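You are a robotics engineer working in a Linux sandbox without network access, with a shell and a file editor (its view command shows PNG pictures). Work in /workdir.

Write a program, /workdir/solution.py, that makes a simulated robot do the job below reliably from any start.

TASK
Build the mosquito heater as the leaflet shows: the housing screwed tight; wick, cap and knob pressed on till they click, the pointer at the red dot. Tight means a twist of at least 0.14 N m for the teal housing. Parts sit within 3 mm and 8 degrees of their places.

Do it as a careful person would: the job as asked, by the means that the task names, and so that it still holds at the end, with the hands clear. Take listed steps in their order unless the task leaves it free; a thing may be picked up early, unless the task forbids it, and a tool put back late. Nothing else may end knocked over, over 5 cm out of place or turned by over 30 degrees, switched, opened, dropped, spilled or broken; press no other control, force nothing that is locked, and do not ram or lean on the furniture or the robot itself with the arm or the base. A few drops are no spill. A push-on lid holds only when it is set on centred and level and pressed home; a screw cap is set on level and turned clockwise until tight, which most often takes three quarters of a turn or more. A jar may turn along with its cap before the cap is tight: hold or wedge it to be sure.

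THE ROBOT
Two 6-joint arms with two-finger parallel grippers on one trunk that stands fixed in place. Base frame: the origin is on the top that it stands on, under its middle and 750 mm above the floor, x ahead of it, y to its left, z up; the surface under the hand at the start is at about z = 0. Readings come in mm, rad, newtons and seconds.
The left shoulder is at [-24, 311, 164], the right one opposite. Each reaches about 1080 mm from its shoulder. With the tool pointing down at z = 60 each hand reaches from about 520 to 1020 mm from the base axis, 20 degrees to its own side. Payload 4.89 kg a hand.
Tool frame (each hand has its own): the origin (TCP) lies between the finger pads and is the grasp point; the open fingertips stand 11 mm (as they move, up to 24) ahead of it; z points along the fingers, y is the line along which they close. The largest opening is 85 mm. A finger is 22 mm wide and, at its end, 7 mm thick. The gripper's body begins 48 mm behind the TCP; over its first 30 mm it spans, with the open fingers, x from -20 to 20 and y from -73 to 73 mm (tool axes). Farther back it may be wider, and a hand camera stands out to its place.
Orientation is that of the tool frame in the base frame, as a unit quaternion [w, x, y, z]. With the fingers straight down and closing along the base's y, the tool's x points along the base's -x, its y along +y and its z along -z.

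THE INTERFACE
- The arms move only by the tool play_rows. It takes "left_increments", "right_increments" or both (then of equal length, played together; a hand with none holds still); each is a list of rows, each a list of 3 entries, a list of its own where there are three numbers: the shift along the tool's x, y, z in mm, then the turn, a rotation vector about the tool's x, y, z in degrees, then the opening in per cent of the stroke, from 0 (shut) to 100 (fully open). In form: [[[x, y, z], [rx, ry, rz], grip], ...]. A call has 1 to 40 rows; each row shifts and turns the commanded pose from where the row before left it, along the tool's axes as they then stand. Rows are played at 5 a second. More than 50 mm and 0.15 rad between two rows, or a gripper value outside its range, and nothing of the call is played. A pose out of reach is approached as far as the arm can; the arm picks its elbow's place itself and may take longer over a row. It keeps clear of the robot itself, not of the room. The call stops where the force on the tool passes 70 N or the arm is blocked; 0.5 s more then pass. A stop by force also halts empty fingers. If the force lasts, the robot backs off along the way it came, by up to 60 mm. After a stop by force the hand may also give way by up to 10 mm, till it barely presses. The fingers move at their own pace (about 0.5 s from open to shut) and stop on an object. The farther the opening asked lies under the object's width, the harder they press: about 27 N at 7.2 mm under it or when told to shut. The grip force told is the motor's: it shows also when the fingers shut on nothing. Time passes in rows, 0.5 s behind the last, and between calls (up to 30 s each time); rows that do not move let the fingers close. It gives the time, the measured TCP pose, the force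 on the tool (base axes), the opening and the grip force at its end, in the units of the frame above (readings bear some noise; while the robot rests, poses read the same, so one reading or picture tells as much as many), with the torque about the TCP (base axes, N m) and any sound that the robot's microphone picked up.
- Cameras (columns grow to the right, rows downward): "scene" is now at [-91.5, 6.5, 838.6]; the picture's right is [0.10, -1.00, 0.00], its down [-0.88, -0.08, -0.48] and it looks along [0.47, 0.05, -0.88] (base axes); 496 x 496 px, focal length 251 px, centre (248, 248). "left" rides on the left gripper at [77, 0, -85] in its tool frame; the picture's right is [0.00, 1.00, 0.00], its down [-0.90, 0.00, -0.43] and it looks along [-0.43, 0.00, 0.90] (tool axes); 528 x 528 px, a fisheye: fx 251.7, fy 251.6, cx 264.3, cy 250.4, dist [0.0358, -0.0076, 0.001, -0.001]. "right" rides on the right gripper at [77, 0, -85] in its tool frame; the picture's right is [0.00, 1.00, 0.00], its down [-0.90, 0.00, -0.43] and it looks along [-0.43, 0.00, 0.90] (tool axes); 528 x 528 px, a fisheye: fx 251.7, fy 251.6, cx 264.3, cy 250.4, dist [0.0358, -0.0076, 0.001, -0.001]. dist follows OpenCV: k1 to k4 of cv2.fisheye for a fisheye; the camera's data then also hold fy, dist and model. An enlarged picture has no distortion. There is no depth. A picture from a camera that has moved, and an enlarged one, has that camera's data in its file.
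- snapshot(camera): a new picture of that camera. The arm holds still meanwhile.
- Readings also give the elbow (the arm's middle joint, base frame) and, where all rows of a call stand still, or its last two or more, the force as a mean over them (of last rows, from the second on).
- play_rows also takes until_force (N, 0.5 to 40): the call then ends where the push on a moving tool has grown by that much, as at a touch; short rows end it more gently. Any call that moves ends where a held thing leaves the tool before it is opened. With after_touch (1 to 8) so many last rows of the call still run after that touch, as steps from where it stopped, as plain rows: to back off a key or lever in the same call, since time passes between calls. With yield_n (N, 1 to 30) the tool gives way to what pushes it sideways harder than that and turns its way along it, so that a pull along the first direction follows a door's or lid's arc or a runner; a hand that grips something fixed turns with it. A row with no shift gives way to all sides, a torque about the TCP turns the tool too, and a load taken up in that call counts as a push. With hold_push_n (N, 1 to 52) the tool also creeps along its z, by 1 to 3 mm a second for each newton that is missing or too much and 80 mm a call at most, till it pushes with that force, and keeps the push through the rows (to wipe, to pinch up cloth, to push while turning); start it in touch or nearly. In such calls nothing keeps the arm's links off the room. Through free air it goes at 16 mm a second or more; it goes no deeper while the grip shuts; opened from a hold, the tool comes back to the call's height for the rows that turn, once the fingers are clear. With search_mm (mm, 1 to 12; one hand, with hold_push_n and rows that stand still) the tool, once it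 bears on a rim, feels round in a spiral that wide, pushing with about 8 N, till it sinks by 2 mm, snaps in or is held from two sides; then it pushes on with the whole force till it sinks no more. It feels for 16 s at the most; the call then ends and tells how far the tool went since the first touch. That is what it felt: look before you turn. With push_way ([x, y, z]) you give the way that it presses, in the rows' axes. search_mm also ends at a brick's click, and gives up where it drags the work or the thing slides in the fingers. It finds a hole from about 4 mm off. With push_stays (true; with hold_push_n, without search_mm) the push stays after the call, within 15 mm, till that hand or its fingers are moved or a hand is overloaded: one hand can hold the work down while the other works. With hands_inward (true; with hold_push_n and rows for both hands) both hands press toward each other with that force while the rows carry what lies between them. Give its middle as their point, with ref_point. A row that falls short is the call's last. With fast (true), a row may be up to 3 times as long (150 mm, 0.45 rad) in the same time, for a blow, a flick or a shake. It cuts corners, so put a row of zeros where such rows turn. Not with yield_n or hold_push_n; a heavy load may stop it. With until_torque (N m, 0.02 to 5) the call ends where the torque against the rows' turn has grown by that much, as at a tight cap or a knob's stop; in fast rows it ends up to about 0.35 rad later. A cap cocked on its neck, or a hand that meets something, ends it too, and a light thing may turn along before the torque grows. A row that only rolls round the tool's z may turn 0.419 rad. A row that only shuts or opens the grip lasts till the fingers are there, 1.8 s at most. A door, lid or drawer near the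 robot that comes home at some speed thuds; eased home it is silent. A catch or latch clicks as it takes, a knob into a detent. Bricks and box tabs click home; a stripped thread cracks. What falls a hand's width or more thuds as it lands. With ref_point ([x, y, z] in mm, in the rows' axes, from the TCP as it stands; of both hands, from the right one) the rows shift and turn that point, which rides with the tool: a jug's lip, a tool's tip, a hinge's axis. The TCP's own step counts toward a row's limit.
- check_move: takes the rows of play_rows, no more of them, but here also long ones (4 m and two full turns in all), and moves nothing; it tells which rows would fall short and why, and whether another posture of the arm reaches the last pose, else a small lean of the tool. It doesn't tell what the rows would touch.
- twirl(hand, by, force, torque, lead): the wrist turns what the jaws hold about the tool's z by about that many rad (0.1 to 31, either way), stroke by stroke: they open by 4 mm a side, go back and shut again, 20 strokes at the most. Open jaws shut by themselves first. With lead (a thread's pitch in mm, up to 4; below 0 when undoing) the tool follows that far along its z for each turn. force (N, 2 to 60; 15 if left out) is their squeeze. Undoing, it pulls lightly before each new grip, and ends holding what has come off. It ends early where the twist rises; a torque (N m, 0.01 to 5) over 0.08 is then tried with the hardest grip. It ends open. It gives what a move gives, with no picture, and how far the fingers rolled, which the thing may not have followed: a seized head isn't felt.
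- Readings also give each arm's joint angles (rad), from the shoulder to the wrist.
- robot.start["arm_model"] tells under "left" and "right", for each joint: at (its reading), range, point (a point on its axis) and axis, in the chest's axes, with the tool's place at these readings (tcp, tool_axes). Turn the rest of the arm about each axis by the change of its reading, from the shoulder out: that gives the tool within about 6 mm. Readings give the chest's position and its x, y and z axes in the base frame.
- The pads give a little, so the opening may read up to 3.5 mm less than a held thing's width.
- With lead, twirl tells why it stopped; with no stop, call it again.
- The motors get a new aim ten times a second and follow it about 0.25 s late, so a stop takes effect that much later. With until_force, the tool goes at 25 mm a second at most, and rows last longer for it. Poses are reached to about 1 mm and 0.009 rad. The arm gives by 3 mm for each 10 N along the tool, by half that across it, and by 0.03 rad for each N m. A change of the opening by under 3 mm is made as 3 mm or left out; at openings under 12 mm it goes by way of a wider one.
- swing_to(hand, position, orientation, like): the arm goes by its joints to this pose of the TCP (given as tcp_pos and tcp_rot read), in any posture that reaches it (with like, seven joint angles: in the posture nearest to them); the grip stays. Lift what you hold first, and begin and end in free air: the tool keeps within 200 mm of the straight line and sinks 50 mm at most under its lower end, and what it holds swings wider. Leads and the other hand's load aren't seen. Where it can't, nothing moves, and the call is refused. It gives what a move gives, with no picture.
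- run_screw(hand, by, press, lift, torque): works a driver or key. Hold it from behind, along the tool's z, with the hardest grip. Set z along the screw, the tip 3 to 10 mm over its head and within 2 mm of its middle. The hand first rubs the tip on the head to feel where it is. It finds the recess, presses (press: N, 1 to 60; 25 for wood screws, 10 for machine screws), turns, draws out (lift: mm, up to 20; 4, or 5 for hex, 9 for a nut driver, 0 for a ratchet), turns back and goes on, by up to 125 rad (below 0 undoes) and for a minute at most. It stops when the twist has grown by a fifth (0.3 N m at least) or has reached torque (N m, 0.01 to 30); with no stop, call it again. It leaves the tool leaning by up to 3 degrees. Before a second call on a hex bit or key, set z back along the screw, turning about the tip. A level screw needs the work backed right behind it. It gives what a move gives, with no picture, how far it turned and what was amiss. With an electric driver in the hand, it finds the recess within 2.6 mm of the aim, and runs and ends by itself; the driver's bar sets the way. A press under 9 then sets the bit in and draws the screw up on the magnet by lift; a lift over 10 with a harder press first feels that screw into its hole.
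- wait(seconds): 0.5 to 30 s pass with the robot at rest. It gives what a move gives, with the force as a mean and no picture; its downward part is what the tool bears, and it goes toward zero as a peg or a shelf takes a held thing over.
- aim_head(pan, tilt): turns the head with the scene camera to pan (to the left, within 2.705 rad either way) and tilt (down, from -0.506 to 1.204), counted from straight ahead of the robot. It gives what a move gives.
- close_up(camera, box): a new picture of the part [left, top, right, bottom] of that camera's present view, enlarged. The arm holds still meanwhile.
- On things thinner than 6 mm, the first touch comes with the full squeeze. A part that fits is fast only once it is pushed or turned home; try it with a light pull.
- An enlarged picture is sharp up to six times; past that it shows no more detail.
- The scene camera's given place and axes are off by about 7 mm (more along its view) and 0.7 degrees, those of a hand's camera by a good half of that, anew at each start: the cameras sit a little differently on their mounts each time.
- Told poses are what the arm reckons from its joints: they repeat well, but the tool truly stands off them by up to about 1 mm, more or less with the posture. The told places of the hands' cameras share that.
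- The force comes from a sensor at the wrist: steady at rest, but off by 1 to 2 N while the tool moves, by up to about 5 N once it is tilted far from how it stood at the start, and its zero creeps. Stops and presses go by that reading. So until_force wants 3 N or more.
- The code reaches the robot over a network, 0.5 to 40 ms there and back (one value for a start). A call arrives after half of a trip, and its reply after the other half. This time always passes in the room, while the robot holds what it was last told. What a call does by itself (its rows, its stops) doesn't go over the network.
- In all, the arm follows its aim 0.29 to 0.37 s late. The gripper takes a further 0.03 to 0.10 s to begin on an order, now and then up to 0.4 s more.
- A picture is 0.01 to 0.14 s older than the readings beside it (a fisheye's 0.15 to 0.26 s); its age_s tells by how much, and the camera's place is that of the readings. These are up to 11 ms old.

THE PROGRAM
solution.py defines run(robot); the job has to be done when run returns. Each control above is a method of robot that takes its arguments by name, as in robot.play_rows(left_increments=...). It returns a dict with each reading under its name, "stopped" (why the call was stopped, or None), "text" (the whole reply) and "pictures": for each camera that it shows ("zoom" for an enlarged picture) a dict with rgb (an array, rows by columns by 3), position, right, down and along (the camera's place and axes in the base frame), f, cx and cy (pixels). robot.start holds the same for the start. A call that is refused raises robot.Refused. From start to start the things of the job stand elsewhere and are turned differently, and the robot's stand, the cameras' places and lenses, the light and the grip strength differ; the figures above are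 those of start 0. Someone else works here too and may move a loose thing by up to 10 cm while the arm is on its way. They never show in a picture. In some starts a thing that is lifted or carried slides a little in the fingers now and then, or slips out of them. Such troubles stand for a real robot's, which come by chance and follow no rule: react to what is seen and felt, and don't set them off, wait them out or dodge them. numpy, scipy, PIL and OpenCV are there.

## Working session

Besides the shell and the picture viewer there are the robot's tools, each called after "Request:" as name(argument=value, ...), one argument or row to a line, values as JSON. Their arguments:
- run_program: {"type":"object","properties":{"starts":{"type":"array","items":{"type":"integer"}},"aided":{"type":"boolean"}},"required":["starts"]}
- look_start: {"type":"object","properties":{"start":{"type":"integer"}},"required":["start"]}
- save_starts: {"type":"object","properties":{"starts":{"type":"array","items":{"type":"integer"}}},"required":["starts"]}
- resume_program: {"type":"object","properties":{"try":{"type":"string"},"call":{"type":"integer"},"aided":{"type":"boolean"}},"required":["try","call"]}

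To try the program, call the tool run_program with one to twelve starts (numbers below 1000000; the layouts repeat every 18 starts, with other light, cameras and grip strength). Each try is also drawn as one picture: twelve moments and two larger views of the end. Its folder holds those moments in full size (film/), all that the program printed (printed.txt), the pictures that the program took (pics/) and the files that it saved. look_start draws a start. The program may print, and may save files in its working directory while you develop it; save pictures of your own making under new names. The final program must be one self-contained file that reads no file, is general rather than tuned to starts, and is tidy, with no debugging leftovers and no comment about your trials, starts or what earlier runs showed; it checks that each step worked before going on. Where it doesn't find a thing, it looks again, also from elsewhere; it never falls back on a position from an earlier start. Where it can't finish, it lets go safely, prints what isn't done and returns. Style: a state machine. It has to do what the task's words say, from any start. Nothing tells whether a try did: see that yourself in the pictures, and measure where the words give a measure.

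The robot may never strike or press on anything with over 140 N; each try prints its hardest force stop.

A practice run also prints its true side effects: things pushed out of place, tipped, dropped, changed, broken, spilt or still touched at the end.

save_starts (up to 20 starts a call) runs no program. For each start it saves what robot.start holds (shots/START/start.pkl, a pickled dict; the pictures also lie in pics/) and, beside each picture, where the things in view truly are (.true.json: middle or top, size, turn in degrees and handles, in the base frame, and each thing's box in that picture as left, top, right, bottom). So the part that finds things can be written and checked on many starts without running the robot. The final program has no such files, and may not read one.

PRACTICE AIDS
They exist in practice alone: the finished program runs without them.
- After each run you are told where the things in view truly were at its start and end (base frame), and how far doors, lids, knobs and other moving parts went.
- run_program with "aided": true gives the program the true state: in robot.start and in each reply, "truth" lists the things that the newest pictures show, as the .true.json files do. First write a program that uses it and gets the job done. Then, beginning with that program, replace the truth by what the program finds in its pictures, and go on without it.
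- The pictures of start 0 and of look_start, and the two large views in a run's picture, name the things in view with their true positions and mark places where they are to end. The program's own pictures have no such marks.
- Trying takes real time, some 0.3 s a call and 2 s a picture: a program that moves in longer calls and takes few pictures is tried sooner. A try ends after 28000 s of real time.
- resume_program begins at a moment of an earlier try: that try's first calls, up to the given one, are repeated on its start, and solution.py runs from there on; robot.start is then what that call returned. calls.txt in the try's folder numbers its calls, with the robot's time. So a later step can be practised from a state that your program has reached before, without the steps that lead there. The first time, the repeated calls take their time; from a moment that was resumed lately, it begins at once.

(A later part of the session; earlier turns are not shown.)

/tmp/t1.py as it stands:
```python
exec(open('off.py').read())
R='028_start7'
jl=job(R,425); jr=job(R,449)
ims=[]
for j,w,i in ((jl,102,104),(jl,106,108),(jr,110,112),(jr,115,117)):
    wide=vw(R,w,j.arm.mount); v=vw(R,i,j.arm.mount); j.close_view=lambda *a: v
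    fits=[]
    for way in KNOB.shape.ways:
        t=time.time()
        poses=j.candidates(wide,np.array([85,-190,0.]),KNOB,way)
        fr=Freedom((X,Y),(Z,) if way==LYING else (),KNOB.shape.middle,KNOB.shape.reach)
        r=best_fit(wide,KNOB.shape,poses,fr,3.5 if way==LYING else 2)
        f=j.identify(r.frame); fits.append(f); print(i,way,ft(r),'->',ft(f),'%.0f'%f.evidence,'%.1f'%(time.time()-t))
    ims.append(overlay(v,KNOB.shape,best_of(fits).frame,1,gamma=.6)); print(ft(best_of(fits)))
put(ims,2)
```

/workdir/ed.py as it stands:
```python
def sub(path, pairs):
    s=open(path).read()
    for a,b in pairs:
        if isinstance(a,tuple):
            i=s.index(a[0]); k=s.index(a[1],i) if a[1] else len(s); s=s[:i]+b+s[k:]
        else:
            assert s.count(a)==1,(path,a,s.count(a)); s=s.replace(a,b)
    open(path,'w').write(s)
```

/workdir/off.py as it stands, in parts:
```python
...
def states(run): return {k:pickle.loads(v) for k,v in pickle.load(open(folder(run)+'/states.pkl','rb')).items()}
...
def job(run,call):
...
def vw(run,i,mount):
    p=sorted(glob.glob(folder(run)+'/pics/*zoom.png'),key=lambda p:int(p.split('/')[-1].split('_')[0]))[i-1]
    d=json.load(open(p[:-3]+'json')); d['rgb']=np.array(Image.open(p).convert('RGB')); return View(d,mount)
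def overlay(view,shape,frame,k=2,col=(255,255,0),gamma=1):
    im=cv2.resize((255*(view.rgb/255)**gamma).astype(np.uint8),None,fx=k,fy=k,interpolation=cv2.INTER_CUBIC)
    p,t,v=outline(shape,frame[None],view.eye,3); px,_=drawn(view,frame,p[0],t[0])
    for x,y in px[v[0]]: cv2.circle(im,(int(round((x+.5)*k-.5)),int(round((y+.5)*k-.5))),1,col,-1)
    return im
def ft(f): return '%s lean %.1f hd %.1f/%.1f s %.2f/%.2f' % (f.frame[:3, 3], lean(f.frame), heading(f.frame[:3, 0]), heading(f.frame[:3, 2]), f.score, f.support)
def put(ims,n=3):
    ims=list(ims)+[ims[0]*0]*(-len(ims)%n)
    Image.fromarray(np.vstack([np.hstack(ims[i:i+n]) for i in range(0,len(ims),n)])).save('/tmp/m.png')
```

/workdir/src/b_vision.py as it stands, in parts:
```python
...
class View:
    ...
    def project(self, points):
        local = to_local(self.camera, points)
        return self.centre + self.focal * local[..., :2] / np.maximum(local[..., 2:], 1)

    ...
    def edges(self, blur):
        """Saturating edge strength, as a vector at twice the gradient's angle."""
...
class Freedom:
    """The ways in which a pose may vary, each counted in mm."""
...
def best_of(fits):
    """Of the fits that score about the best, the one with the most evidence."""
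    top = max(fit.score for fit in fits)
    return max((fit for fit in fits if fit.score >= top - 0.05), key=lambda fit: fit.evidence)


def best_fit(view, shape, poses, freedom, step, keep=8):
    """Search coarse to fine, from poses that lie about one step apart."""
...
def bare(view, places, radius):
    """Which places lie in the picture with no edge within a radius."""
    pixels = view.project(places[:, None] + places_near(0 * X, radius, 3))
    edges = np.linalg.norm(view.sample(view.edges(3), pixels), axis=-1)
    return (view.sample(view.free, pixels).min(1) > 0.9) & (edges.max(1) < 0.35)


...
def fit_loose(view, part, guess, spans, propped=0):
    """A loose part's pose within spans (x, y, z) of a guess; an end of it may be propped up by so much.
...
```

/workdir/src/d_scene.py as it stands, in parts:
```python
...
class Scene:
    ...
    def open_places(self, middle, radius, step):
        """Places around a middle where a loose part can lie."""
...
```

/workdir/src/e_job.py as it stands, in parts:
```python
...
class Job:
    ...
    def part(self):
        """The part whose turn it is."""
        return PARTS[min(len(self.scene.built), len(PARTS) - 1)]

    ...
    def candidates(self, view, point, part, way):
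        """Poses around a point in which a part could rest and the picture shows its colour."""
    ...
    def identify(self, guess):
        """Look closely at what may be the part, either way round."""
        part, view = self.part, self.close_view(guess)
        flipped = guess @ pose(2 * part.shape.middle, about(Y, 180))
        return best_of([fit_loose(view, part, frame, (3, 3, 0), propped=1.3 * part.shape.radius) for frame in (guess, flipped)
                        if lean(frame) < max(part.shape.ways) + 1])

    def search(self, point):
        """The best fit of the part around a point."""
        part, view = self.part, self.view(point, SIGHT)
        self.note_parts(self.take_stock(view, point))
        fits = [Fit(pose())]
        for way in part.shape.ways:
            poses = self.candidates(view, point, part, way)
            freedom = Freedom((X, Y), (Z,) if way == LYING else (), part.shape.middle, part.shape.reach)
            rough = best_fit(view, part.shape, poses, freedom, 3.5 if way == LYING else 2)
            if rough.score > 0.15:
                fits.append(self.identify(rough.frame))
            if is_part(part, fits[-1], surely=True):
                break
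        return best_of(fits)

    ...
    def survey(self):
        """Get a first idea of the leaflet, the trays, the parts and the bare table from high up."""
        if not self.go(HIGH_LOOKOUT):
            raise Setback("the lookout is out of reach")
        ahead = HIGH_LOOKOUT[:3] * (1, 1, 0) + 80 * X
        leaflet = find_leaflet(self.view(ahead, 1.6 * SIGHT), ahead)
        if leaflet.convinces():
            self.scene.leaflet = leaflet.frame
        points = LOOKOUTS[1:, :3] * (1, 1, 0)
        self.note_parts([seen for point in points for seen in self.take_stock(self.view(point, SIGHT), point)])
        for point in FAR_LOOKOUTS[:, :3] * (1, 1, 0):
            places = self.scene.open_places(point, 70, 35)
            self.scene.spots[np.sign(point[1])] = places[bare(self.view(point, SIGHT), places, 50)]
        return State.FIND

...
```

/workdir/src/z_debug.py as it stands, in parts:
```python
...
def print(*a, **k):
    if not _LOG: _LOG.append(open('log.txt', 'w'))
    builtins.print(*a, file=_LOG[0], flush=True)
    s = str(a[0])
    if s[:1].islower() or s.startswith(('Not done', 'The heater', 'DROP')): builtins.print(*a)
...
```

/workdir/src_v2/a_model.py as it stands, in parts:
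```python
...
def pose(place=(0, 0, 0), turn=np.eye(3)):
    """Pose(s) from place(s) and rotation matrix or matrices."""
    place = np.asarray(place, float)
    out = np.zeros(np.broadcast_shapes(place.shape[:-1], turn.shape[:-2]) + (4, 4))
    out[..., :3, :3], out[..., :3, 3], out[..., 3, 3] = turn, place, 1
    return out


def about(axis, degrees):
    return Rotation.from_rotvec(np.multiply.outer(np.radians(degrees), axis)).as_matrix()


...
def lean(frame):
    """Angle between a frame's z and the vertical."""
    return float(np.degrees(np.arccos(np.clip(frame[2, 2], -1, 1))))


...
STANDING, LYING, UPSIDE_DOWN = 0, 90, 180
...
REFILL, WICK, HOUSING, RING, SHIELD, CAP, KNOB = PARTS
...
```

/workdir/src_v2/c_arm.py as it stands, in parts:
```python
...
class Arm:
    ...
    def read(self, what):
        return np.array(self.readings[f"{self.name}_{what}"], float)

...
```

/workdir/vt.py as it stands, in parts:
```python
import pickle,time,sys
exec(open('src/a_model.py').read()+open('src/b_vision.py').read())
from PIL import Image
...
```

```bash
cd /workdir && cat > /tmp/e2.py <<'E'
from ed import sub
sub('src/e_job.py',[
(('''        flipped = guess @ pose(2 * part''','''    def search('''),
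'''        fit = fit_loose(view, part, guess, (3, 3, 0), propped=1.3 * part.shape.radius)
        flipped = np.array([guess, fit.frame]) @ pose(2 * part.shape.middle, about(Y, 180))
        return best_of([fit] + [fit_loose(view, part, frame, (3, 3, 0)) for frame in flipped
                                if lean(frame) < max(part.shape.ways) + 20])

''')])
E
PYTHONPATH=. python3 /tmp/e2.py; python3 /tmp/t1.py; grep -n -A14 "DROP refill 90" runs/028_start0/log.txt runs/028_start3/log.txt | cut -c1-170
```

```text
104 0 [ 104.04 -103.43    0.  ] lean 0.0 hd 0.0/0.0 s 0.60/0.93 -> [ 110.46 -101.75   17.72] lean 125.9 hd 166.3/-154.1 s 0.51/0.79 24 0.9
104 90 [101.48 -99.67  13.85] lean 90.0 hd -62.1/-62.1 s 0.45/0.79 -> [ 110.85 -102.35   19.05] lean 125.2 hd 159.5/-153.9 s 0.52/0.84 24 1.4
104 180 [ 104.34 -104.27   16.  ] lean 180.0 hd 180.0/0.0 s 0.53/0.81 -> [108.78 -99.92  11.1 ] lean 63.0 hd 154.2/-124.6 s 0.71/0.99 42 0.6
[108.78 -99.92  11.1 ] lean 63.0 hd 154.2/-124.6 s 0.71/0.99
108 0 [ 104.38 -103.34    0.  ] lean 0.0 hd 0.0/0.0 s 0.58/0.93 -> [ 110.59 -101.55   17.84] lean 126.0 hd 166.3/-154.0 s 0.51/0.75 23 0.8
108 90 [101.47 -99.37  13.85] lean 90.0 hd -60.9/-60.9 s 0.46/0.81 -> [109.05 -99.79  11.28] lean 62.9 hd 154.2/-125.7 s 0.72/0.98 42 1.6
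108 180 [ 104.78 -104.16   16.  ] lean 180.0 hd 180.0/0.0 s 0.53/0.80 -> [109.04 -99.78  11.23] lean 62.8 hd 154.2/-125.7 s 0.72/0.98 42 0.6
[109.05 -99.79  11.28] lean 62.9 hd 154.2/-125.7 s 0.72/0.98
112 0 [ 101.1 -107.2    0. ] lean 0.0 hd 0.0/0.0 s 0.41/0.73 -> [ 106.   -101.37    7.81] lean 61.7 hd -15.2/-126.0 s 0.52/0.98 18 0.8
112 90 [  99.62 -110.45   13.85] lean 90.0 hd 53.6/53.6 s 0.50/0.86 -> [ 104.87 -101.74    3.77] lean 64.2 hd 53.3/-125.4 s 0.52/0.95 18 1.8
112 180 [ 103.25 -104.99   16.  ] lean 180.0 hd 180.0/0.0 s 0.41/0.71 -> [ 106.67 -100.64    8.94] lean 64.7 hd -13.8/-126.0 s 0.47/0.93 15 0.7
[ 106.   -101.37    7.81] lean 61.7 hd -15.2/-126.0 s 0.52/0.98
117 0 [ 101.5  -106.32    0.  ] lean 0.0 hd 0.0/0.0 s 0.40/0.76 -> [ 105.78 -101.38    7.4 ] lean 61.8 hd -15.1/-126.3 s 0.51/0.98 18 0.8
117 90 [  99.65 -110.08   13.85] lean 90.0 hd 53.2/53.2 s 0.51/0.84 -> [ 106.07 -101.11    8.37] lean 62.0 hd 52.4/-126.3 s 0.53/1.00 19 1.6
117 180 [ 103.04 -104.97   16.  ] lean 180.0 hd 180.0/0.0 s 0.42/0.73 -> [ 106.45 -100.61    8.56] lean 64.8 hd -15.4/-125.9 s 0.43/0.97 13 0.6
[ 106.07 -101.11    8.37] lean 62.0 hd 52.4/-126.3 s 0.53/1.00
runs/028_start0/log.txt:30:DROP refill 90 [97.4  77.69 20.2 ] from 38
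runs/028_start0/log.txt-31-refill, carry: left by the test hook
runs/028_start0/log.txt-32-RECOVER refill right call 54 t 117 cpu 33
runs/028_start0/log.txt-33-FIND refill right call 56 t 121 cpu 33
runs/028_start0/log.txt-34-  stock
runs/028_start0/log.txt-35-  v15 loose refill [74.59 35.05  0.  ] lean 0.0 hd 0.0/0.0 s 0.10/0.32
runs/028_start0/log.txt-36-  v16 find_tray [ 56.33 188.86   0.  ] lean 0.0 hd -2.2/0.0 s 0.68/1.00
runs/028_start0/log.txt-37-  stock wick [ 15. 150.] 0.43 housing [ 93. 207.] 0.60
runs/028_start0/log.txt-38-  v17 find_tray [  75.8 -219.3    0. ] lean 0.0 hd -1.0/0.0 s 0.74/1.00
runs/028_start0/log.txt-39-  stock ring [  36. -183.] 0.72 shield [  40. -239.] 0.52 cap [ 111. -194.] 0.75 knob [ 110. -269.] 0.74
runs/028_start0/log.txt-40-  stock
runs/028_start0/log.txt-41-  v19 find_tray [ 56.28 188.53   0.  ] lean 0.0 hd -2.1/0.0 s 0.65/0.97
runs/028_start0/log.txt-42-  stock wick [ 15. 150.] 0.43 housing [ 92. 207.] 0.55
runs/028_start0/log.txt-43-  v20 loose refill [23.08 36.93 19.99] lean 95.2 hd -139.6/41.8 s 0.19/0.55
runs/028_start0/log.txt-44-  v20 loose refill [66.18 76.24 20.54] lean 90.8 hd -140.0/-135.5 s 0.13/0.29
--
runs/028_start3/log.txt:30:DROP refill 90 [183.11  50.91  20.2 ] from 26
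runs/028_start3/log.txt-31-refill, carry: left by the test hook
runs/028_start3/log.txt-32-RECOVER refill right call 54 t 113 cpu 26
runs/028_start3/log.txt-33-FIND refill right call 56 t 117 cpu 26
runs/028_start3/log.txt-34-  stock
runs/028_start3/log.txt-35-  v15 loose refill [180.72  62.95   0.  ] lean 0.0 hd 0.0/0.0 s 0.15/0.36
runs/028_start3/log.txt-36-  v16 find_tray [ 46.06 175.63   0.  ] lean 0.0 hd -7.1/0.0 s 0.65/1.00
runs/028_start3/log.txt-37-  stock wick [  1. 141.] 0.37 housing [ 83. 191.] 0.58
runs/028_start3/log.txt-38-  v17 loose refill [162.4   87.09   0.  ] lean 0.0 hd 0.0/0.0 s 0.13/0.45
runs/028_start3/log.txt-39-  v18 loose refill [184.84  56.43  19.14] lean 89.8 hd 124.4/124.3 s 0.58/0.96
runs/028_start3/log.txt-40-  v18 loose refill [155.8   98.2   17.25] lean 88.2 hd 123.0/-55.3 s 0.37/0.72
runs/028_start3/log.txt-41-APPROACH refill right call 66 t 127 cpu 30
runs/028_start3/log.txt-42-  hover True [163.81  87.27  29.2  -55.72 -30.  ] 2347 13
runs/028_start3/log.txt-43-  v19 loose refill [184.89  56.79  19.93] lean 89.9 hd 124.2/124.4 s 0.56/0.92
runs/028_start3/log.txt-44-GRASP refill right call 70 t 154 cpu 49
```

```bash
cd /workdir && cat > /tmp/t3.py <<'E'
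exec(open('off.py').read())
ims=[]
for R in ('028_start0','028_start3'):
    j=job(R,56)
    for w in (14,18) if R[-1]=='0' else (14,):
        wide=vw(R,w,j.arm.mount); t=time.time()
        poses=j.candidates(wide,np.array([110,0,0.]),REFILL,LYING)
        fr=Freedom((X,Y),(Z,),REFILL.shape.middle,REFILL.shape.reach)
        r=best_fit(wide,REFILL.shape,poses,fr,3.5); print(R,w,len(poses),ft(r),time.time()-t)
        ims.append(overlay(wide,REFILL.shape,r.frame,1,col=(255,0,255)))
for R in ('028_start0','028_start3','027_start221'):
    j=job(R,sorted(states(R))[4])
    for i,p in ((7,np.array([190,270,0.])),):
        v=vw(R,i,j.arm.mount); pl=j.scene.open_places(p,140,17.5); ok=bare(v,pl,50)
        e=np.linalg.norm(v.edges(3),axis=-1); print(np.percentile(e[:150,:100],[50,99,100]))
        im=v.rgb.astype(np.uint8); im[e>.35]=(255,0,0)
        for q,o in zip(v.project(pl),ok): cv2.circle(im,tuple(int(c) for c in q),3,(0,255,0) if o else (0,0,255),-1)
        ims.append(im)
put(ims,3)
E
python3 /tmp/t3.py
```

```text
028_start0 14 5840 [65.03 27.98 20.2 ] lean 90.0 hd 112.7/112.7 s 0.55/0.98 0.6683454513549805
028_start0 18 317 [33.84 22.38 20.2 ] lean 90.0 hd 1.9/1.9 s 0.20/0.64 0.26863574981689453
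028_start3 14 9026 [184.92  56.64  20.2 ] lean 90.0 hd 124.4/124.4 s 0.54/0.99 0.8049204349517822
[0.15 0.47 0.52]
[0.15 0.45 0.52]
[0.14 0.48 0.54]
```

View /tmp/m.png

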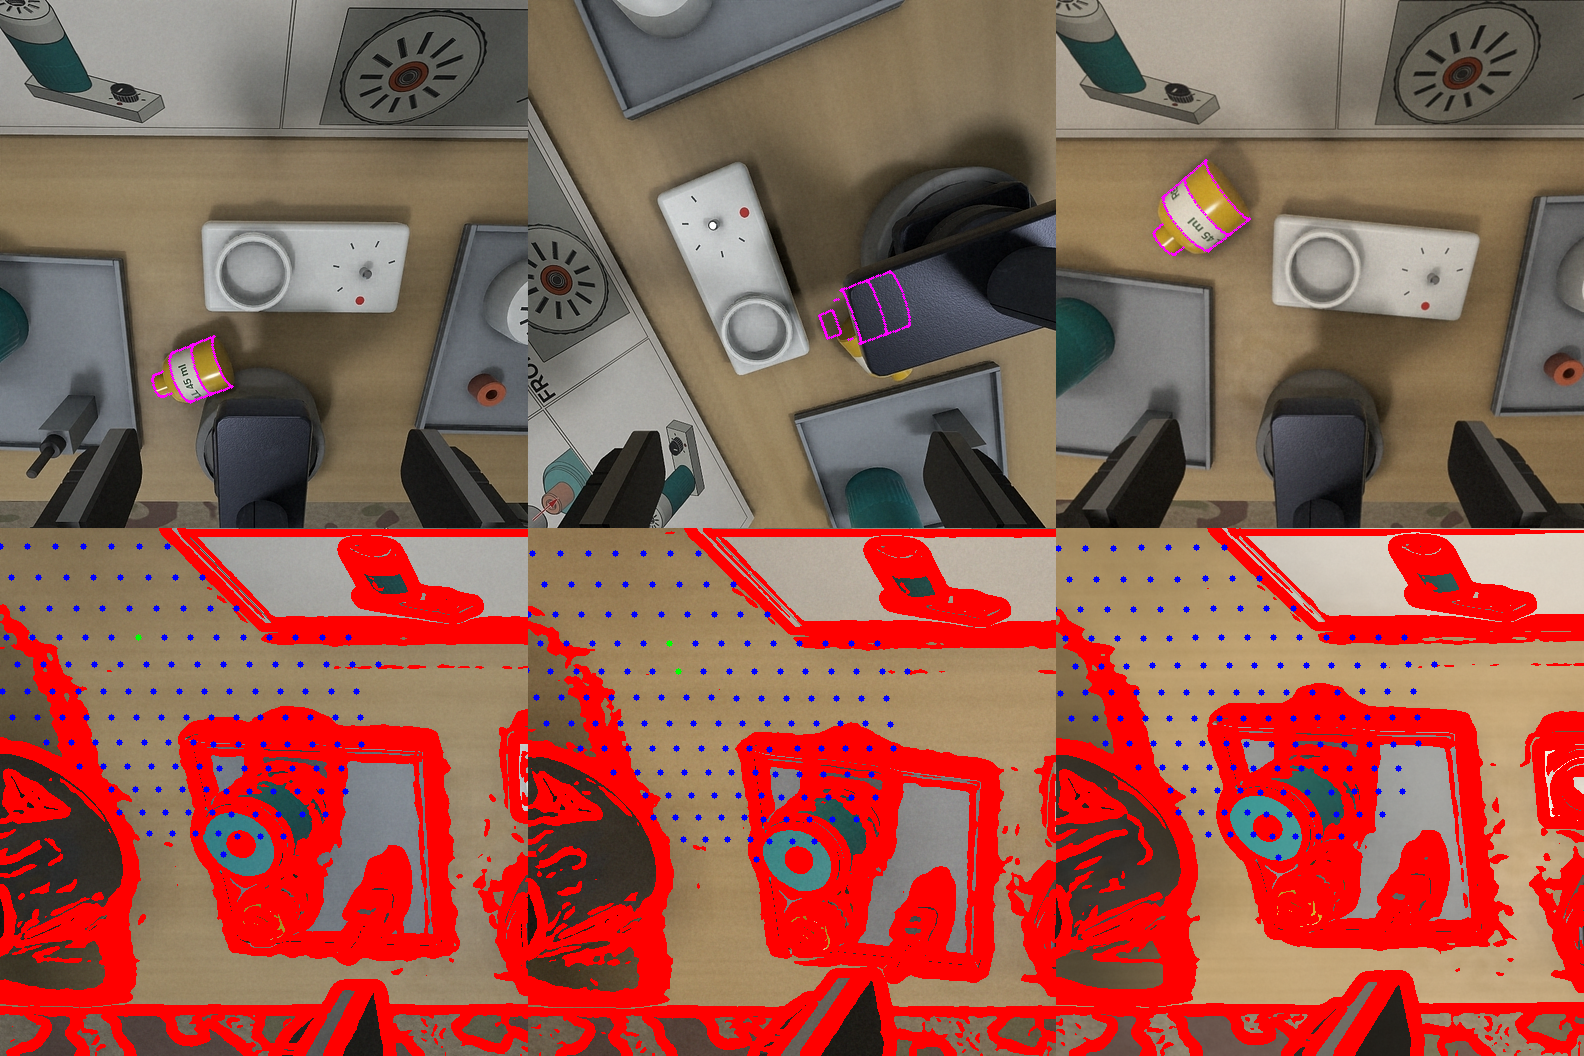

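```bash
cd /workdir && cat > /tmp/e2.py <<'E'
from ed import sub
sub('src/b_vision.py',[("view.edges(3), pixels), axis","view.edges(2), pixels), axis"),("(edges.max(1) < 0.35)","(edges.max(1) < 0.55)")])
sub('src/e_job.py',[("places, 50)]","places, 45)]")])
E
PYTHONPATH=. python3 /tmp/e2.py; ./mk.sh && cat tight.py >> solution.py
```

```text
(no output)
```

Request:
run_program(
  starts=[0,1,3,4,6,7,9,11],
  aided=true,
)

```text
start 0: the program ran to its end; ended at 1318 s after 655 calls; force stops 0; side effects: none; picture: runs/029_start0/film.png
truly, at the start (base frame, mm): heater foot middle [118.0, -28.0, 19.0], turned -90.0 degrees; yellow refill middle [17.0, 225.0, 33.0], turned -92.0 degrees; clay heating ring middle [37.0, -183.0, 13.0], turned -91.0 degrees; heat shield middle [40.0, -240.0, 14.0], turned -176.0 degrees; teal housing middle [91.0, 207.0, 42.0], turned -92.0 degrees; vented cap middle [111.0, -194.0, 20.0], turned -91.0 degrees; timer knob middle [110.0, -269.0, 13.0], turned -21.0 degrees; folded teal t-shirt middle [305.0, -598.0, 31.0], turned -89.0 degrees; heater leaflet middle [310.0, -10.0, 133.0], turned -90.0 degrees; folded teal t-shirt middle [314.0, -593.0, 10.0], turned -91.0 degrees; yellow long-sleeved t-shirt middle [565.0, -156.0, 24.0], its own corners (two of the hem, then the upper outer ends) [[627.0, -116.0, 9.0], [631.0, -156.0, 6.0], [601.0, -235.0, 8.0], [488.0, -148.0, 6.0]], the middle of its top edge [589.0, -238.0, 6.0], 18% lying open; laundry tray middle [560.0, -10.0, 20.0], turned -90.0 degrees; red t-shirt middle [552.0, 140.0, 23.0], its own corners (two of the hem, then the upper outer ends) [[636.0, 108.0, 7.0], [553.0, 95.0, 26.0], [521.0, 188.0, 6.0], [629.0, 24.0, 6.0]], the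 middle of its top edge [461.0, 146.0, 8.0], 25% lying open
truly, at the end (base frame, mm): heater foot middle [136.0, -26.0, 19.0], turned -92.0 degrees; teal housing middle [137.0, 8.0, 62.0], turned -99.0 degrees; vented cap middle [137.0, 8.0, 110.0], turned -122.0 degrees; timer knob middle [135.0, -66.0, 32.0], turned -92.0 degrees; heater leaflet middle [310.0, -10.0, 133.0], turned -90.0 degrees; heater parts tray middle [76.0, -223.0, 6.0], turned -91.0 degrees; refill tray middle [56.0, 188.0, 27.0], turned -92.0 degrees
DROP wick 90 [109.01  71.08   7.5 ] from 26
wick, carry: left by the test hook
wick, carry: it can't be made out between the fingers
wick, carry: the foot can't be made out from over it
DROP ring 0 [115.21 -30.71  32.  ] from 34
ring, carry: left by the test hook
DROP shield 90 [113.78  -7.29 113.85] from 14
shield, carry: left by the test hook
shield, grasp: row 1 steps farther than a row can; nothing moved
shield, grasp: row 1 steps farther than a row can; nothing moved
shield, grasp: row 1 steps farther than a row can; nothing moved
shield, grasp: row 1 steps farther than a row can; nothing moved
shield, grasp: row 1 steps farther than a row can; nothing moved
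The heater is built.

start 1: the program ran to its end; ended at 2019 s after 1008 calls; force stops 0; side effects: none; picture: runs/029_start1/film.png
truly, at the start (base frame, mm): heater foot middle [130.0, 13.0, 19.0], turned -96.0 degrees; yellow refill middle [30.0, 251.0, 33.0], turned -104.0 degrees; clay heating ring middle [37.0, -157.0, 13.0], turned -93.0 degrees; heat shield middle [33.0, -232.0, 14.0], turned -93.0 degrees; teal housing middle [99.0, 218.0, 42.0], turned -104.0 degrees; vented cap middle [111.0, -171.0, 20.0], turned -93.0 degrees; timer knob middle [108.0, -246.0, 13.0], turned -23.0 degrees; laundry tray middle [560.0, -10.0, 20.0], turned -90.0 degrees; red t-shirt middle [552.0, 140.0, 23.0], its own corners (two of the hem, then the upper outer ends) [[636.0, 108.0, 7.0], [553.0, 95.0, 26.0], [521.0, 188.0, 6.0], [629.0, 24.0, 6.0]], the middle of its top edge [461.0, 146.0, 8.0], 25% lying open; yellow long-sleeved t-shirt middle [565.0, -156.0, 24.0], its own corners (two of the hem, then the upper outer ends) [[627.0, -116.0, 9.0], [631.0, -156.0, 6.0], [601.0, -235.0, 8.0], [488.0, -148.0, 6.0]], the middle of its top edge [589.0, -238.0, 6.0], 18% lying open; heater leaflet middle [310.0, -10.0, 133.0], turned -90.0 degrees; folded teal t-shirt middle [305.0, -598.0, 31.0], turned -89.0 degrees; folded teal t-shirt middle [314.0, -593.0, 10.0], turned -91.0 degrees; heater parts tray middle [75.0, -199.0, 6.0], turned -93.0 degrees
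truly, at the end (base frame, mm): heater foot middle [129.0, 15.0, 19.0], turned -97.0 degrees; teal housing middle [133.0, 49.0, 62.0], turned -104.0 degrees; vented cap middle [133.0, 49.0, 110.0], turned -149.0 degrees; timer knob middle [100.0, -177.0, 13.0], turned 165.0 degrees; heater parts tray middle [75.0, -200.0, 6.0], turned -93.0 degrees; heater leaflet middle [310.0, -10.0, 133.0], turned -90.0 degrees; refill tray middle [59.0, 204.0, 27.0], turned -103.0 degrees
DROP wick 90 [ 70.78 139.94  12.5 ] from 34
wick, carry: left by the test hook
DROP ring 0 [126.57   6.62  32.  ] from 30
ring, carry: left by the test hook
DROP shield 0 [121.45  -6.16  33.  ] from 30
shield, carry: left by the test hook
DROP cap 0 [112.83 -15.4   39.  ] from 34
cap, carry: left by the test hook
DROP knob 90 [ 142.48 -206.95   18.85] from 34
knob, carry: left by the test hook
Not done: knob.

start 3: the program ran to its end; ended at 1012 s after 515 calls; force stops 0; side effects: none; picture: runs/029_start3/film.png
truly, at the start (base frame, mm): heater foot middle [98.0, -36.0, 19.0], turned -95.0 degrees; yellow refill middle [9.0, 215.0, 33.0], turned -97.0 degrees; clay heating ring middle [56.0, -192.0, 13.0], turned -89.0 degrees; heat shield middle [58.0, -267.0, 14.0], turned -89.0 degrees; teal housing middle [82.0, 191.0, 42.0], turned -97.0 degrees; vented cap middle [131.0, -200.0, 20.0], turned -89.0 degrees; timer knob middle [133.0, -275.0, 13.0], turned -19.0 degrees; heater leaflet middle [310.0, -10.0, 133.0], turned -90.0 degrees; laundry tray middle [560.0, -10.0, 20.0], turned -90.0 degrees; yellow long-sleeved t-shirt middle [565.0, -156.0, 24.0], its own corners (two of the hem, then the upper outer ends) [[627.0, -116.0, 9.0], [631.0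, -156.0, 6.0], [601.0, -235.0, 8.0], [488.0, -148.0, 6.0]], the middle of its top edge [589.0, -238.0, 6.0], 18% lying open; red t-shirt middle [552.0, 140.0, 23.0], its own corners (two of the hem, then the upper outer ends) [[636.0, 108.0, 7.0], [553.0, 95.0, 26.0], [521.0, 188.0, 6.0], [629.0, 24.0, 6.0]], the middle of its top edge [461.0, 146.0, 8.0], 25% lying open; folded teal t-shirt middle [305.0, -598.0, 31.0], turned -89.0 degrees; folded teal t-shirt middle [314.0, -593.0, 10.0], turned -91.0 degrees
truly, at the end (base frame, mm): heater foot middle [133.0, -36.0, 19.0], turned -101.0 degrees; teal housing middle [139.0, -3.0, 62.0], turned -86.0 degrees; vented cap middle [139.0, -3.0, 110.0], turned 139.0 degrees; timer knob middle [125.0, -75.0, 32.0], turned -101.0 degrees; heater leaflet middle [310.0, -10.0, 133.0], turned -90.0 degrees; heater parts tray middle [97.0, -231.0, 6.0], turned -88.0 degrees; refill tray middle [40.0, 167.0, 27.0], turned -95.0 degrees
DROP wick 90 [129.74 -65.79  31.5 ] from 34
wick, carry: left by the test hook
wick, grasp: it is no longer between the fingers
DROP cap 0 [ 119.27 -141.31   15.  ] from 6
cap, carry: left by the test hook
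cap, carry: the foot can't be made out from over it
cap, carry: the foot can't be made out from over it
DROP knob 0 [ 120.67 -117.96    8.  ] from 26
knob, carry: left by the test hook
The heater is built.

start 4: the program ran to its end; ended at 2169 s after 924 calls; force stops 0; side effects: none; picture: runs/029_start4/film.png
truly, at the start (base frame, mm): heater foot middle [109.0, -23.0, 19.0], turned -105.0 degrees; yellow refill middle [6.0, 256.0, 33.0], turned -95.0 degrees; clay heating ring middle [52.0, -181.0, 13.0], turned -88.0 degrees; teal housing middle [79.0, 234.0, 42.0], turned -95.0 degrees; vented cap middle [127.0, -189.0, 20.0], turned -88.0 degrees; timer knob middle [129.0, -264.0, 13.0], turned -18.0 degrees; heater leaflet middle [309.0, -1.0, 133.0], turned -90.0 degrees; yellow long-sleeved t-shirt middle [565.0, -156.0, 24.0], its own corners (two of the hem, then the upper outer ends) [[627.0, -116.0, 9.0], [631.0, -157.0, 6.0], [601.0, -235.0, 8.0], [488.0, -148.0, 6.0]], the middle of its top edge [589.0, -239.0, 6.0], 18% lying open; laundry tray middle [560.0, -10.0, 20.0], turned -90.0 degrees; red t-shirt middle [552.0, 140.0, 23.0], its own corners (two of the hem, then the upper outer ends) [[636.0, 108.0, 7.0], [553.0, 95.0, 26.0], [521.0, 187.0, 6.0], [629.0, 24.0, 6.0]], the middle of its top edge [461.0, 146.0, 8.0], 25% lying open
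truly, at the end (base frame, mm): heater foot middle [127.0, -19.0, 19.0], turned -110.0 degrees; clay heating ring middle [139.0, 13.0, 107.0], turned 7.0 degrees; heat shield middle [140.0, 12.0, 108.0], turned 159.0 degrees; wick middle [139.0, 13.0, 74.0], turned -101.0 degrees; teal housing middle [139.0, 13.0, 62.0], turned -100.0 degrees; vented cap middle [64.0, -20.0, 28.0], turned -111.0 degrees; timer knob middle [129.0, -265.0, 13.0], turned -18.0 degrees; heater leaflet middle [309.0, -1.0, 133.0], turned -90.0 degrees; heater parts tray middle [93.0, -220.0, 6.0], turned -88.0 degrees; refill tray middle [42.0, 218.0, 27.0], turned -95.0 degrees
DROP ring 90 [154.46  -3.38 110.  ] from 14
ring, carry: left by the test hook
ring, approach: it is not where it was seen
ring, approach: it is not where it was seen
ring, carry: it can't be made out between the fingers
ring, carry: it can't be made out between the fingers
DROP shield 90 [111.75   9.42 113.85] from 14
shield, carry: left by the test hook
DROP cap 0 [ 95.05 -37.05  39.  ] from 30
cap, carry: left by the test hook
cap, approach: it is not where it was seen
cap, grasp: it is no longer between the fingers
cap, approach: it is not where it was seen
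cap, approach: it is not where it was seen
cap, approach: it is not where it was seen
Not done: cap, knob.

start 6: the program ran to its end; ended at 1240 s after 525 calls; force stops 0; side effects: none; picture: runs/029_start6/film.png
truly, at the start (base frame, mm): heater foot middle [125.0, -22.0, 19.0], turned -90.0 degrees; yellow refill middle [33.0, 264.0, 33.0], turned -96.0 degrees; heat shield middle [31.0, -237.0, 14.0], turned -91.0 degrees; teal housing middle [106.0, 241.0, 42.0], turned -96.0 degrees; vented cap middle [107.0, -173.0, 20.0], turned -91.0 degrees; timer knob middle [106.0, -248.0, 13.0], turned -21.0 degrees; heater leaflet middle [309.0, -1.0, 133.0], turned -90.0 degrees; laundry tray middle [560.0, -10.0, 20.0], turned -90.0 degrees; yellow long-sleeved t-shirt middle [565.0, -156.0, 24.0], its own corners (two of the hem, then the upper outer ends) [[627.0, -116.0, 9.0], [631.0, -157.0, 6.0], [601.0, -235.0, 8.0], [488.0, -148.0, 6.0]], the middle of its top edge [589.0, -239.0, 6.0], 18% lying open; red t-shirt middle [552.0, 140.0, 23.0], its own corners (two of the hem, then the upper outer ends) [[636.0, 108.0, 7.0], [553.0, 95.0, 26.0], [521.0, 187.0, 6.0], [629.0, 24.0, 6.0]], the middle of its top edge [461.0, 146.0, 8.0], 25% lying open
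truly, at the end (base frame, mm): heater foot middle [125.0, -22.0, 19.0], turned -90.0 degrees; yellow refill middle [125.0, 12.0, 52.0], turned -66.0 degrees; clay heating ring middle [32.0, -162.0, 13.0], turned -91.0 degrees; heat shield middle [31.0, -237.0, 14.0], turned -91.0 degrees; wick middle [248.0, -246.0, 7.0], turned -16.0 degrees; teal housing middle [106.0, 241.0, 42.0], turned -96.0 degrees; vented cap middle [107.0, -173.0, 20.0], turned -91.0 degrees; timer knob middle [106.0, -248.0, 13.0], turned -21.0 degrees; folded teal t-shirt middle [305.0, -598.0, 31.0], turned -89.0 degrees; folded teal t-shirt middle [313.0, -593.0, 10.0], turned -91.0 degrees; heater parts tray middle [71.0, -203.0, 6.0], turned -91.0 degrees; heater leaflet middle [309.0, -1.0, 133.0], turned -90.0 degrees; yellow long-sleeved t-shirt middle [565.0, -156.0, 24.0], its own corners (two of the hem, then the upper outer ends) [[627.0, -116.0, 9.0], [631.0, -157.0, 6.0], [601.0, -235.0, 8.0], [488.0, -148.0, 6.0]], the middle of its top edge [589.0, -239.0, 6.0], 18% lying open
DROP wick 90 [123.25  68.57   7.5 ] from 18
wick, carry: left by the test hook
wick, approach: it is not where it was seen
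wick, approach: it is not where it was seen
wick, set_down: it is no longer between the fingers
Not done: wick, housing, ring, shield, cap, knob.

start 7: the program ran to its end; ended at 735 s after 383 calls; force stops 0; side effects: none; picture: runs/029_start7/film.png
truly, at the start (base frame, mm): heater foot middle [125.0, -9.0, 19.0], turned -89.0 degrees; yellow refill middle [0.0, 232.0, 33.0], turned -90.0 degrees; clay heating ring middle [16.0, -158.0, 13.0], turned -94.0 degrees; heat shield middle [11.0, -233.0, 14.0], turned -94.0 degrees; wick middle [0.0, 157.0, 48.0], turned -90.0 degrees; teal housing middle [75.0, 217.0, 42.0], turned -90.0 degrees; vented cap middle [91.0, -173.0, 20.0], turned -94.0 degrees; timer knob middle [86.0, -248.0, 13.0], turned -24.0 degrees; folded teal t-shirt middle [305.0, -598.0, 31.0], turned -89.0 degrees; heater leaflet middle [310.0, -10.0, 133.0], turned -90.0 degrees; folded teal t-shirt middle [314.0, -593.0, 10.0], turned -91.0 degrees; laundry tray middle [560.0, -10.0, 20.0], turned -90.0 degrees; yellow long-sleeved t-shirt middle [565.0, -156.0, 24.0], its own corners (two of the hem, then the upper outer ends) [[627.0, -116.0, 9.0], [631.0, -156.0, 6.0], [601.0, -235.0, 8.0], [488.0, -148.0, 6.0]], the middle of its top edge [589.0, -238.0, 6.0], 18% lying open; red t-shirt middle [552.0, 140.0, 23.0], its own corners (two of the hem, then the upper outer ends) [[636.0, 108.0, 7.0], [553.0, 95.0, 26.0], [521.0, 188.0, 6.0], [629.0, 24.0, 6.0]], the middle of its top edge [461.0, 146.0, 8.0], 25% lying open
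truly, at the end (base frame, mm): heater foot middle [125.0, -9.0, 19.0], turned -89.0 degrees; yellow refill middle [10.0, 228.0, 25.0], turned 150.0 degrees; clay heating ring middle [16.0, -158.0, 13.0], turned -94.0 degrees; heat shield middle [11.0, -233.0, 14.0], turned -94.0 degrees; wick middle [0.0, 157.0, 48.0], turned -90.0 degrees; teal housing middle [75.0, 217.0, 42.0], turned -90.0 degrees; vented cap middle [91.0, -173.0, 20.0], turned -94.0 degrees; timer knob middle [86.0, -248.0, 13.0], turned -24.0 degrees; refill tray middle [40.0, 197.0, 27.0], turned -90.0 degrees; heater leaflet middle [310.0, -10.0, 133.0], turned -90.0 degrees
DROP refill 90 [81.72 86.39 20.2 ] from 34
refill, carry: left by the test hook
refill, grasp: it is no longer between the fingers
Not done: refill, wick, housing, ring, shield, cap, knob.

start 9: the program ran to its end; ended at 1914 s after 790 calls; force stops 0; side effects: none; picture: runs/029_start9/film.png
truly, at the start (base frame, mm): heater foot middle [126.0, -18.0, 19.0], turned -100.0 degrees; yellow refill middle [33.0, 243.0, 33.0], turned -103.0 degrees; clay heating ring middle [35.0, -156.0, 13.0], turned -88.0 degrees; heat shield middle [11.0, -216.0, 14.0], turned -12.0 degrees; teal housing middle [102.0, 212.0, 42.0], turned -103.0 degrees; vented cap middle [110.0, -164.0, 20.0], turned -88.0 degrees; timer knob middle [113.0, -239.0, 13.0], turned -18.0 degrees; laundry tray middle [560.0, -10.0, 20.0], turned -90.0 degrees; yellow long-sleeved t-shirt middle [565.0, -156.0, 24.0], its own corners (two of the hem, then the upper outer ends) [[627.0, -116.0, 9.0], [631.0, -156.0, 6.0], [601.0, -235.0, 8.0], [488.0, -148.0, 6.0]], the middle of its top edge [589.0, -238.0, 6.0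], 18% lying open; red t-shirt middle [552.0, 140.0, 23.0], its own corners (two of the hem, then the upper outer ends) [[636.0, 108.0, 7.0], [553.0, 95.0, 26.0], [521.0, 188.0, 6.0], [629.0, 24.0, 6.0]], the middle of its top edge [461.0, 146.0, 8.0], 25% lying open; heater leaflet middle [310.0, -10.0, 133.0], turned -90.0 degrees; folded teal t-shirt middle [305.0, -598.0, 31.0], turned -89.0 degrees; folded teal t-shirt middle [314.0, -593.0, 10.0], turned -91.0 degrees; heater parts tray middle [76.0, -195.0, 6.0], turned -88.0 degrees
truly, at the end (base frame, mm): heater foot middle [127.0, -19.0, 19.0], turned -101.0 degrees; clay heating ring middle [133.0, 15.0, 107.0], turned 10.0 degrees; heat shield middle [28.0, -80.0, 15.0], turned 81.0 degrees; wick middle [133.0, 14.0, 74.0], turned -104.0 degrees; teal housing middle [133.0, 14.0, 62.0], turned -103.0 degrees; vented cap middle [110.0, -164.0, 20.0], turned -88.0 degrees; timer knob middle [113.0, -239.0, 13.0], turned -18.0 degrees; heater leaflet middle [310.0, -10.0, 133.0], turned -90.0 degrees; heater parts tray middle [76.0, -195.0, 6.0], turned -88.0 degrees; refill tray middle [64.0, 200.0, 27.0], turned -103.0 degrees
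DROP ring 0 [ 98.39 -26.09  32.  ] from 38
ring, carry: left by the test hook
DROP shield 90 [ 96.61 -54.76  38.85] from 6
shield, carry: left by the test hook
shield, approach: it is not where it was seen
shield, approach: it is not where it was seen
shield, grasp: it is no longer between the fingers
shield, find: it is not to be seen
shield, grasp: it is no longer between the fingers
shield, grasp: it is no longer between the fingers
shield, approach: it is not where it was seen
shield, grasp: it is no longer between the fingers
shield, approach: it is not where it was seen
shield, grasp: it is no longer between the fingers
shield, find: it is not to be seen
Not done: shield, cap, knob.

start 11: the program ran to its end; ended at 1027 s after 426 calls; force stops 0; side effects: none; picture: runs/029_start11/film.png
truly, at the start (base frame, mm): heater foot middle [117.0, -13.0, 19.0], turned -87.0 degrees; yellow refill middle [50.0, 242.0, 33.0], turned -100.0 degrees; clay heating ring middle [5.0, -151.0, 13.0], turned -89.0 degrees; heat shield middle [6.0, -226.0, 14.0], turned -89.0 degrees; teal housing middle [121.0, 214.0, 42.0], turned -100.0 degrees; vented cap middle [80.0, -160.0, 20.0], turned -89.0 degrees; timer knob middle [81.0, -235.0, 13.0], turned -19.0 degrees; folded teal t-shirt middle [305.0, -598.0, 31.0], turned -89.0 degrees; laundry tray middle [560.0, -10.0, 20.0], turned -90.0 degrees; red t-shirt middle [552.0, 140.0, 23.0], its own corners (two of the hem, then the upper outer ends) [[636.0, 108.0, 7.0], [553.0, 95.0, 26.0], [521.0, 188.0, 6.0], [629.0, 24.0, 6.0]], the middle of its top edge [461.0, 146.0, 8.0], 25% lying open; folded teal t-shirt middle [314.0, -593.0, 10.0], turned -91.0 degrees; yellow long-sleeved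 t-shirt middle [565.0, -156.0, 24.0], its own corners (two of the hem, then the upper outer ends) [[627.0, -116.0, 9.0], [631.0, -156.0, 6.0], [601.0, -235.0, 8.0], [488.0, -148.0, 6.0]], the middle of its top edge [589.0, -238.0, 6.0], 18% lying open; heater leaflet middle [310.0, -10.0, 133.0], turned -90.0 degrees
truly, at the end (base frame, mm): heater foot middle [137.0, -13.0, 19.0], turned -87.0 degrees; yellow refill middle [135.0, 21.0, 52.0], turned -54.0 degrees; clay heating ring middle [5.0, -151.0, 13.0], turned -89.0 degrees; heat shield middle [6.0, -226.0, 14.0], turned -89.0 degrees; wick middle [185.0, -288.0, 7.0], turned -117.0 degrees; teal housing middle [121.0, 214.0, 42.0], turned -100.0 degrees; vented cap middle [80.0, -160.0, 20.0], turned -89.0 degrees; timer knob middle [81.0, -235.0, 13.0], turned -19.0 degrees; heater parts tray middle [45.0, -191.0, 6.0], turned -89.0 degrees; heater leaflet middle [310.0, -10.0, 133.0], turned -90.0 degrees; folded teal t-shirt middle [305.0, -598.0, 31.0], turned -89.0 degrees; folded teal t-shirt middle [314.0, -593.0, 10.0], turned -91.0 degrees
DROP wick 90 [110.28  85.42   7.5 ] from 18
wick, carry: left by the test hook
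wick, grasp: it is no longer between the fingers
wick, approach: it is not where it was seen
wick, approach: it is not where it was seen
wick, approach: it is not where it was seen
wick, approach: it is not where it was seen
wick, approach: it is not where it was seen
wick, approach: it is not where it was seen
wick, approach: it is not where it was seen
wick, approach: it is not where it was seen
Not done: wick, housing, ring, shield, cap, knob.
```

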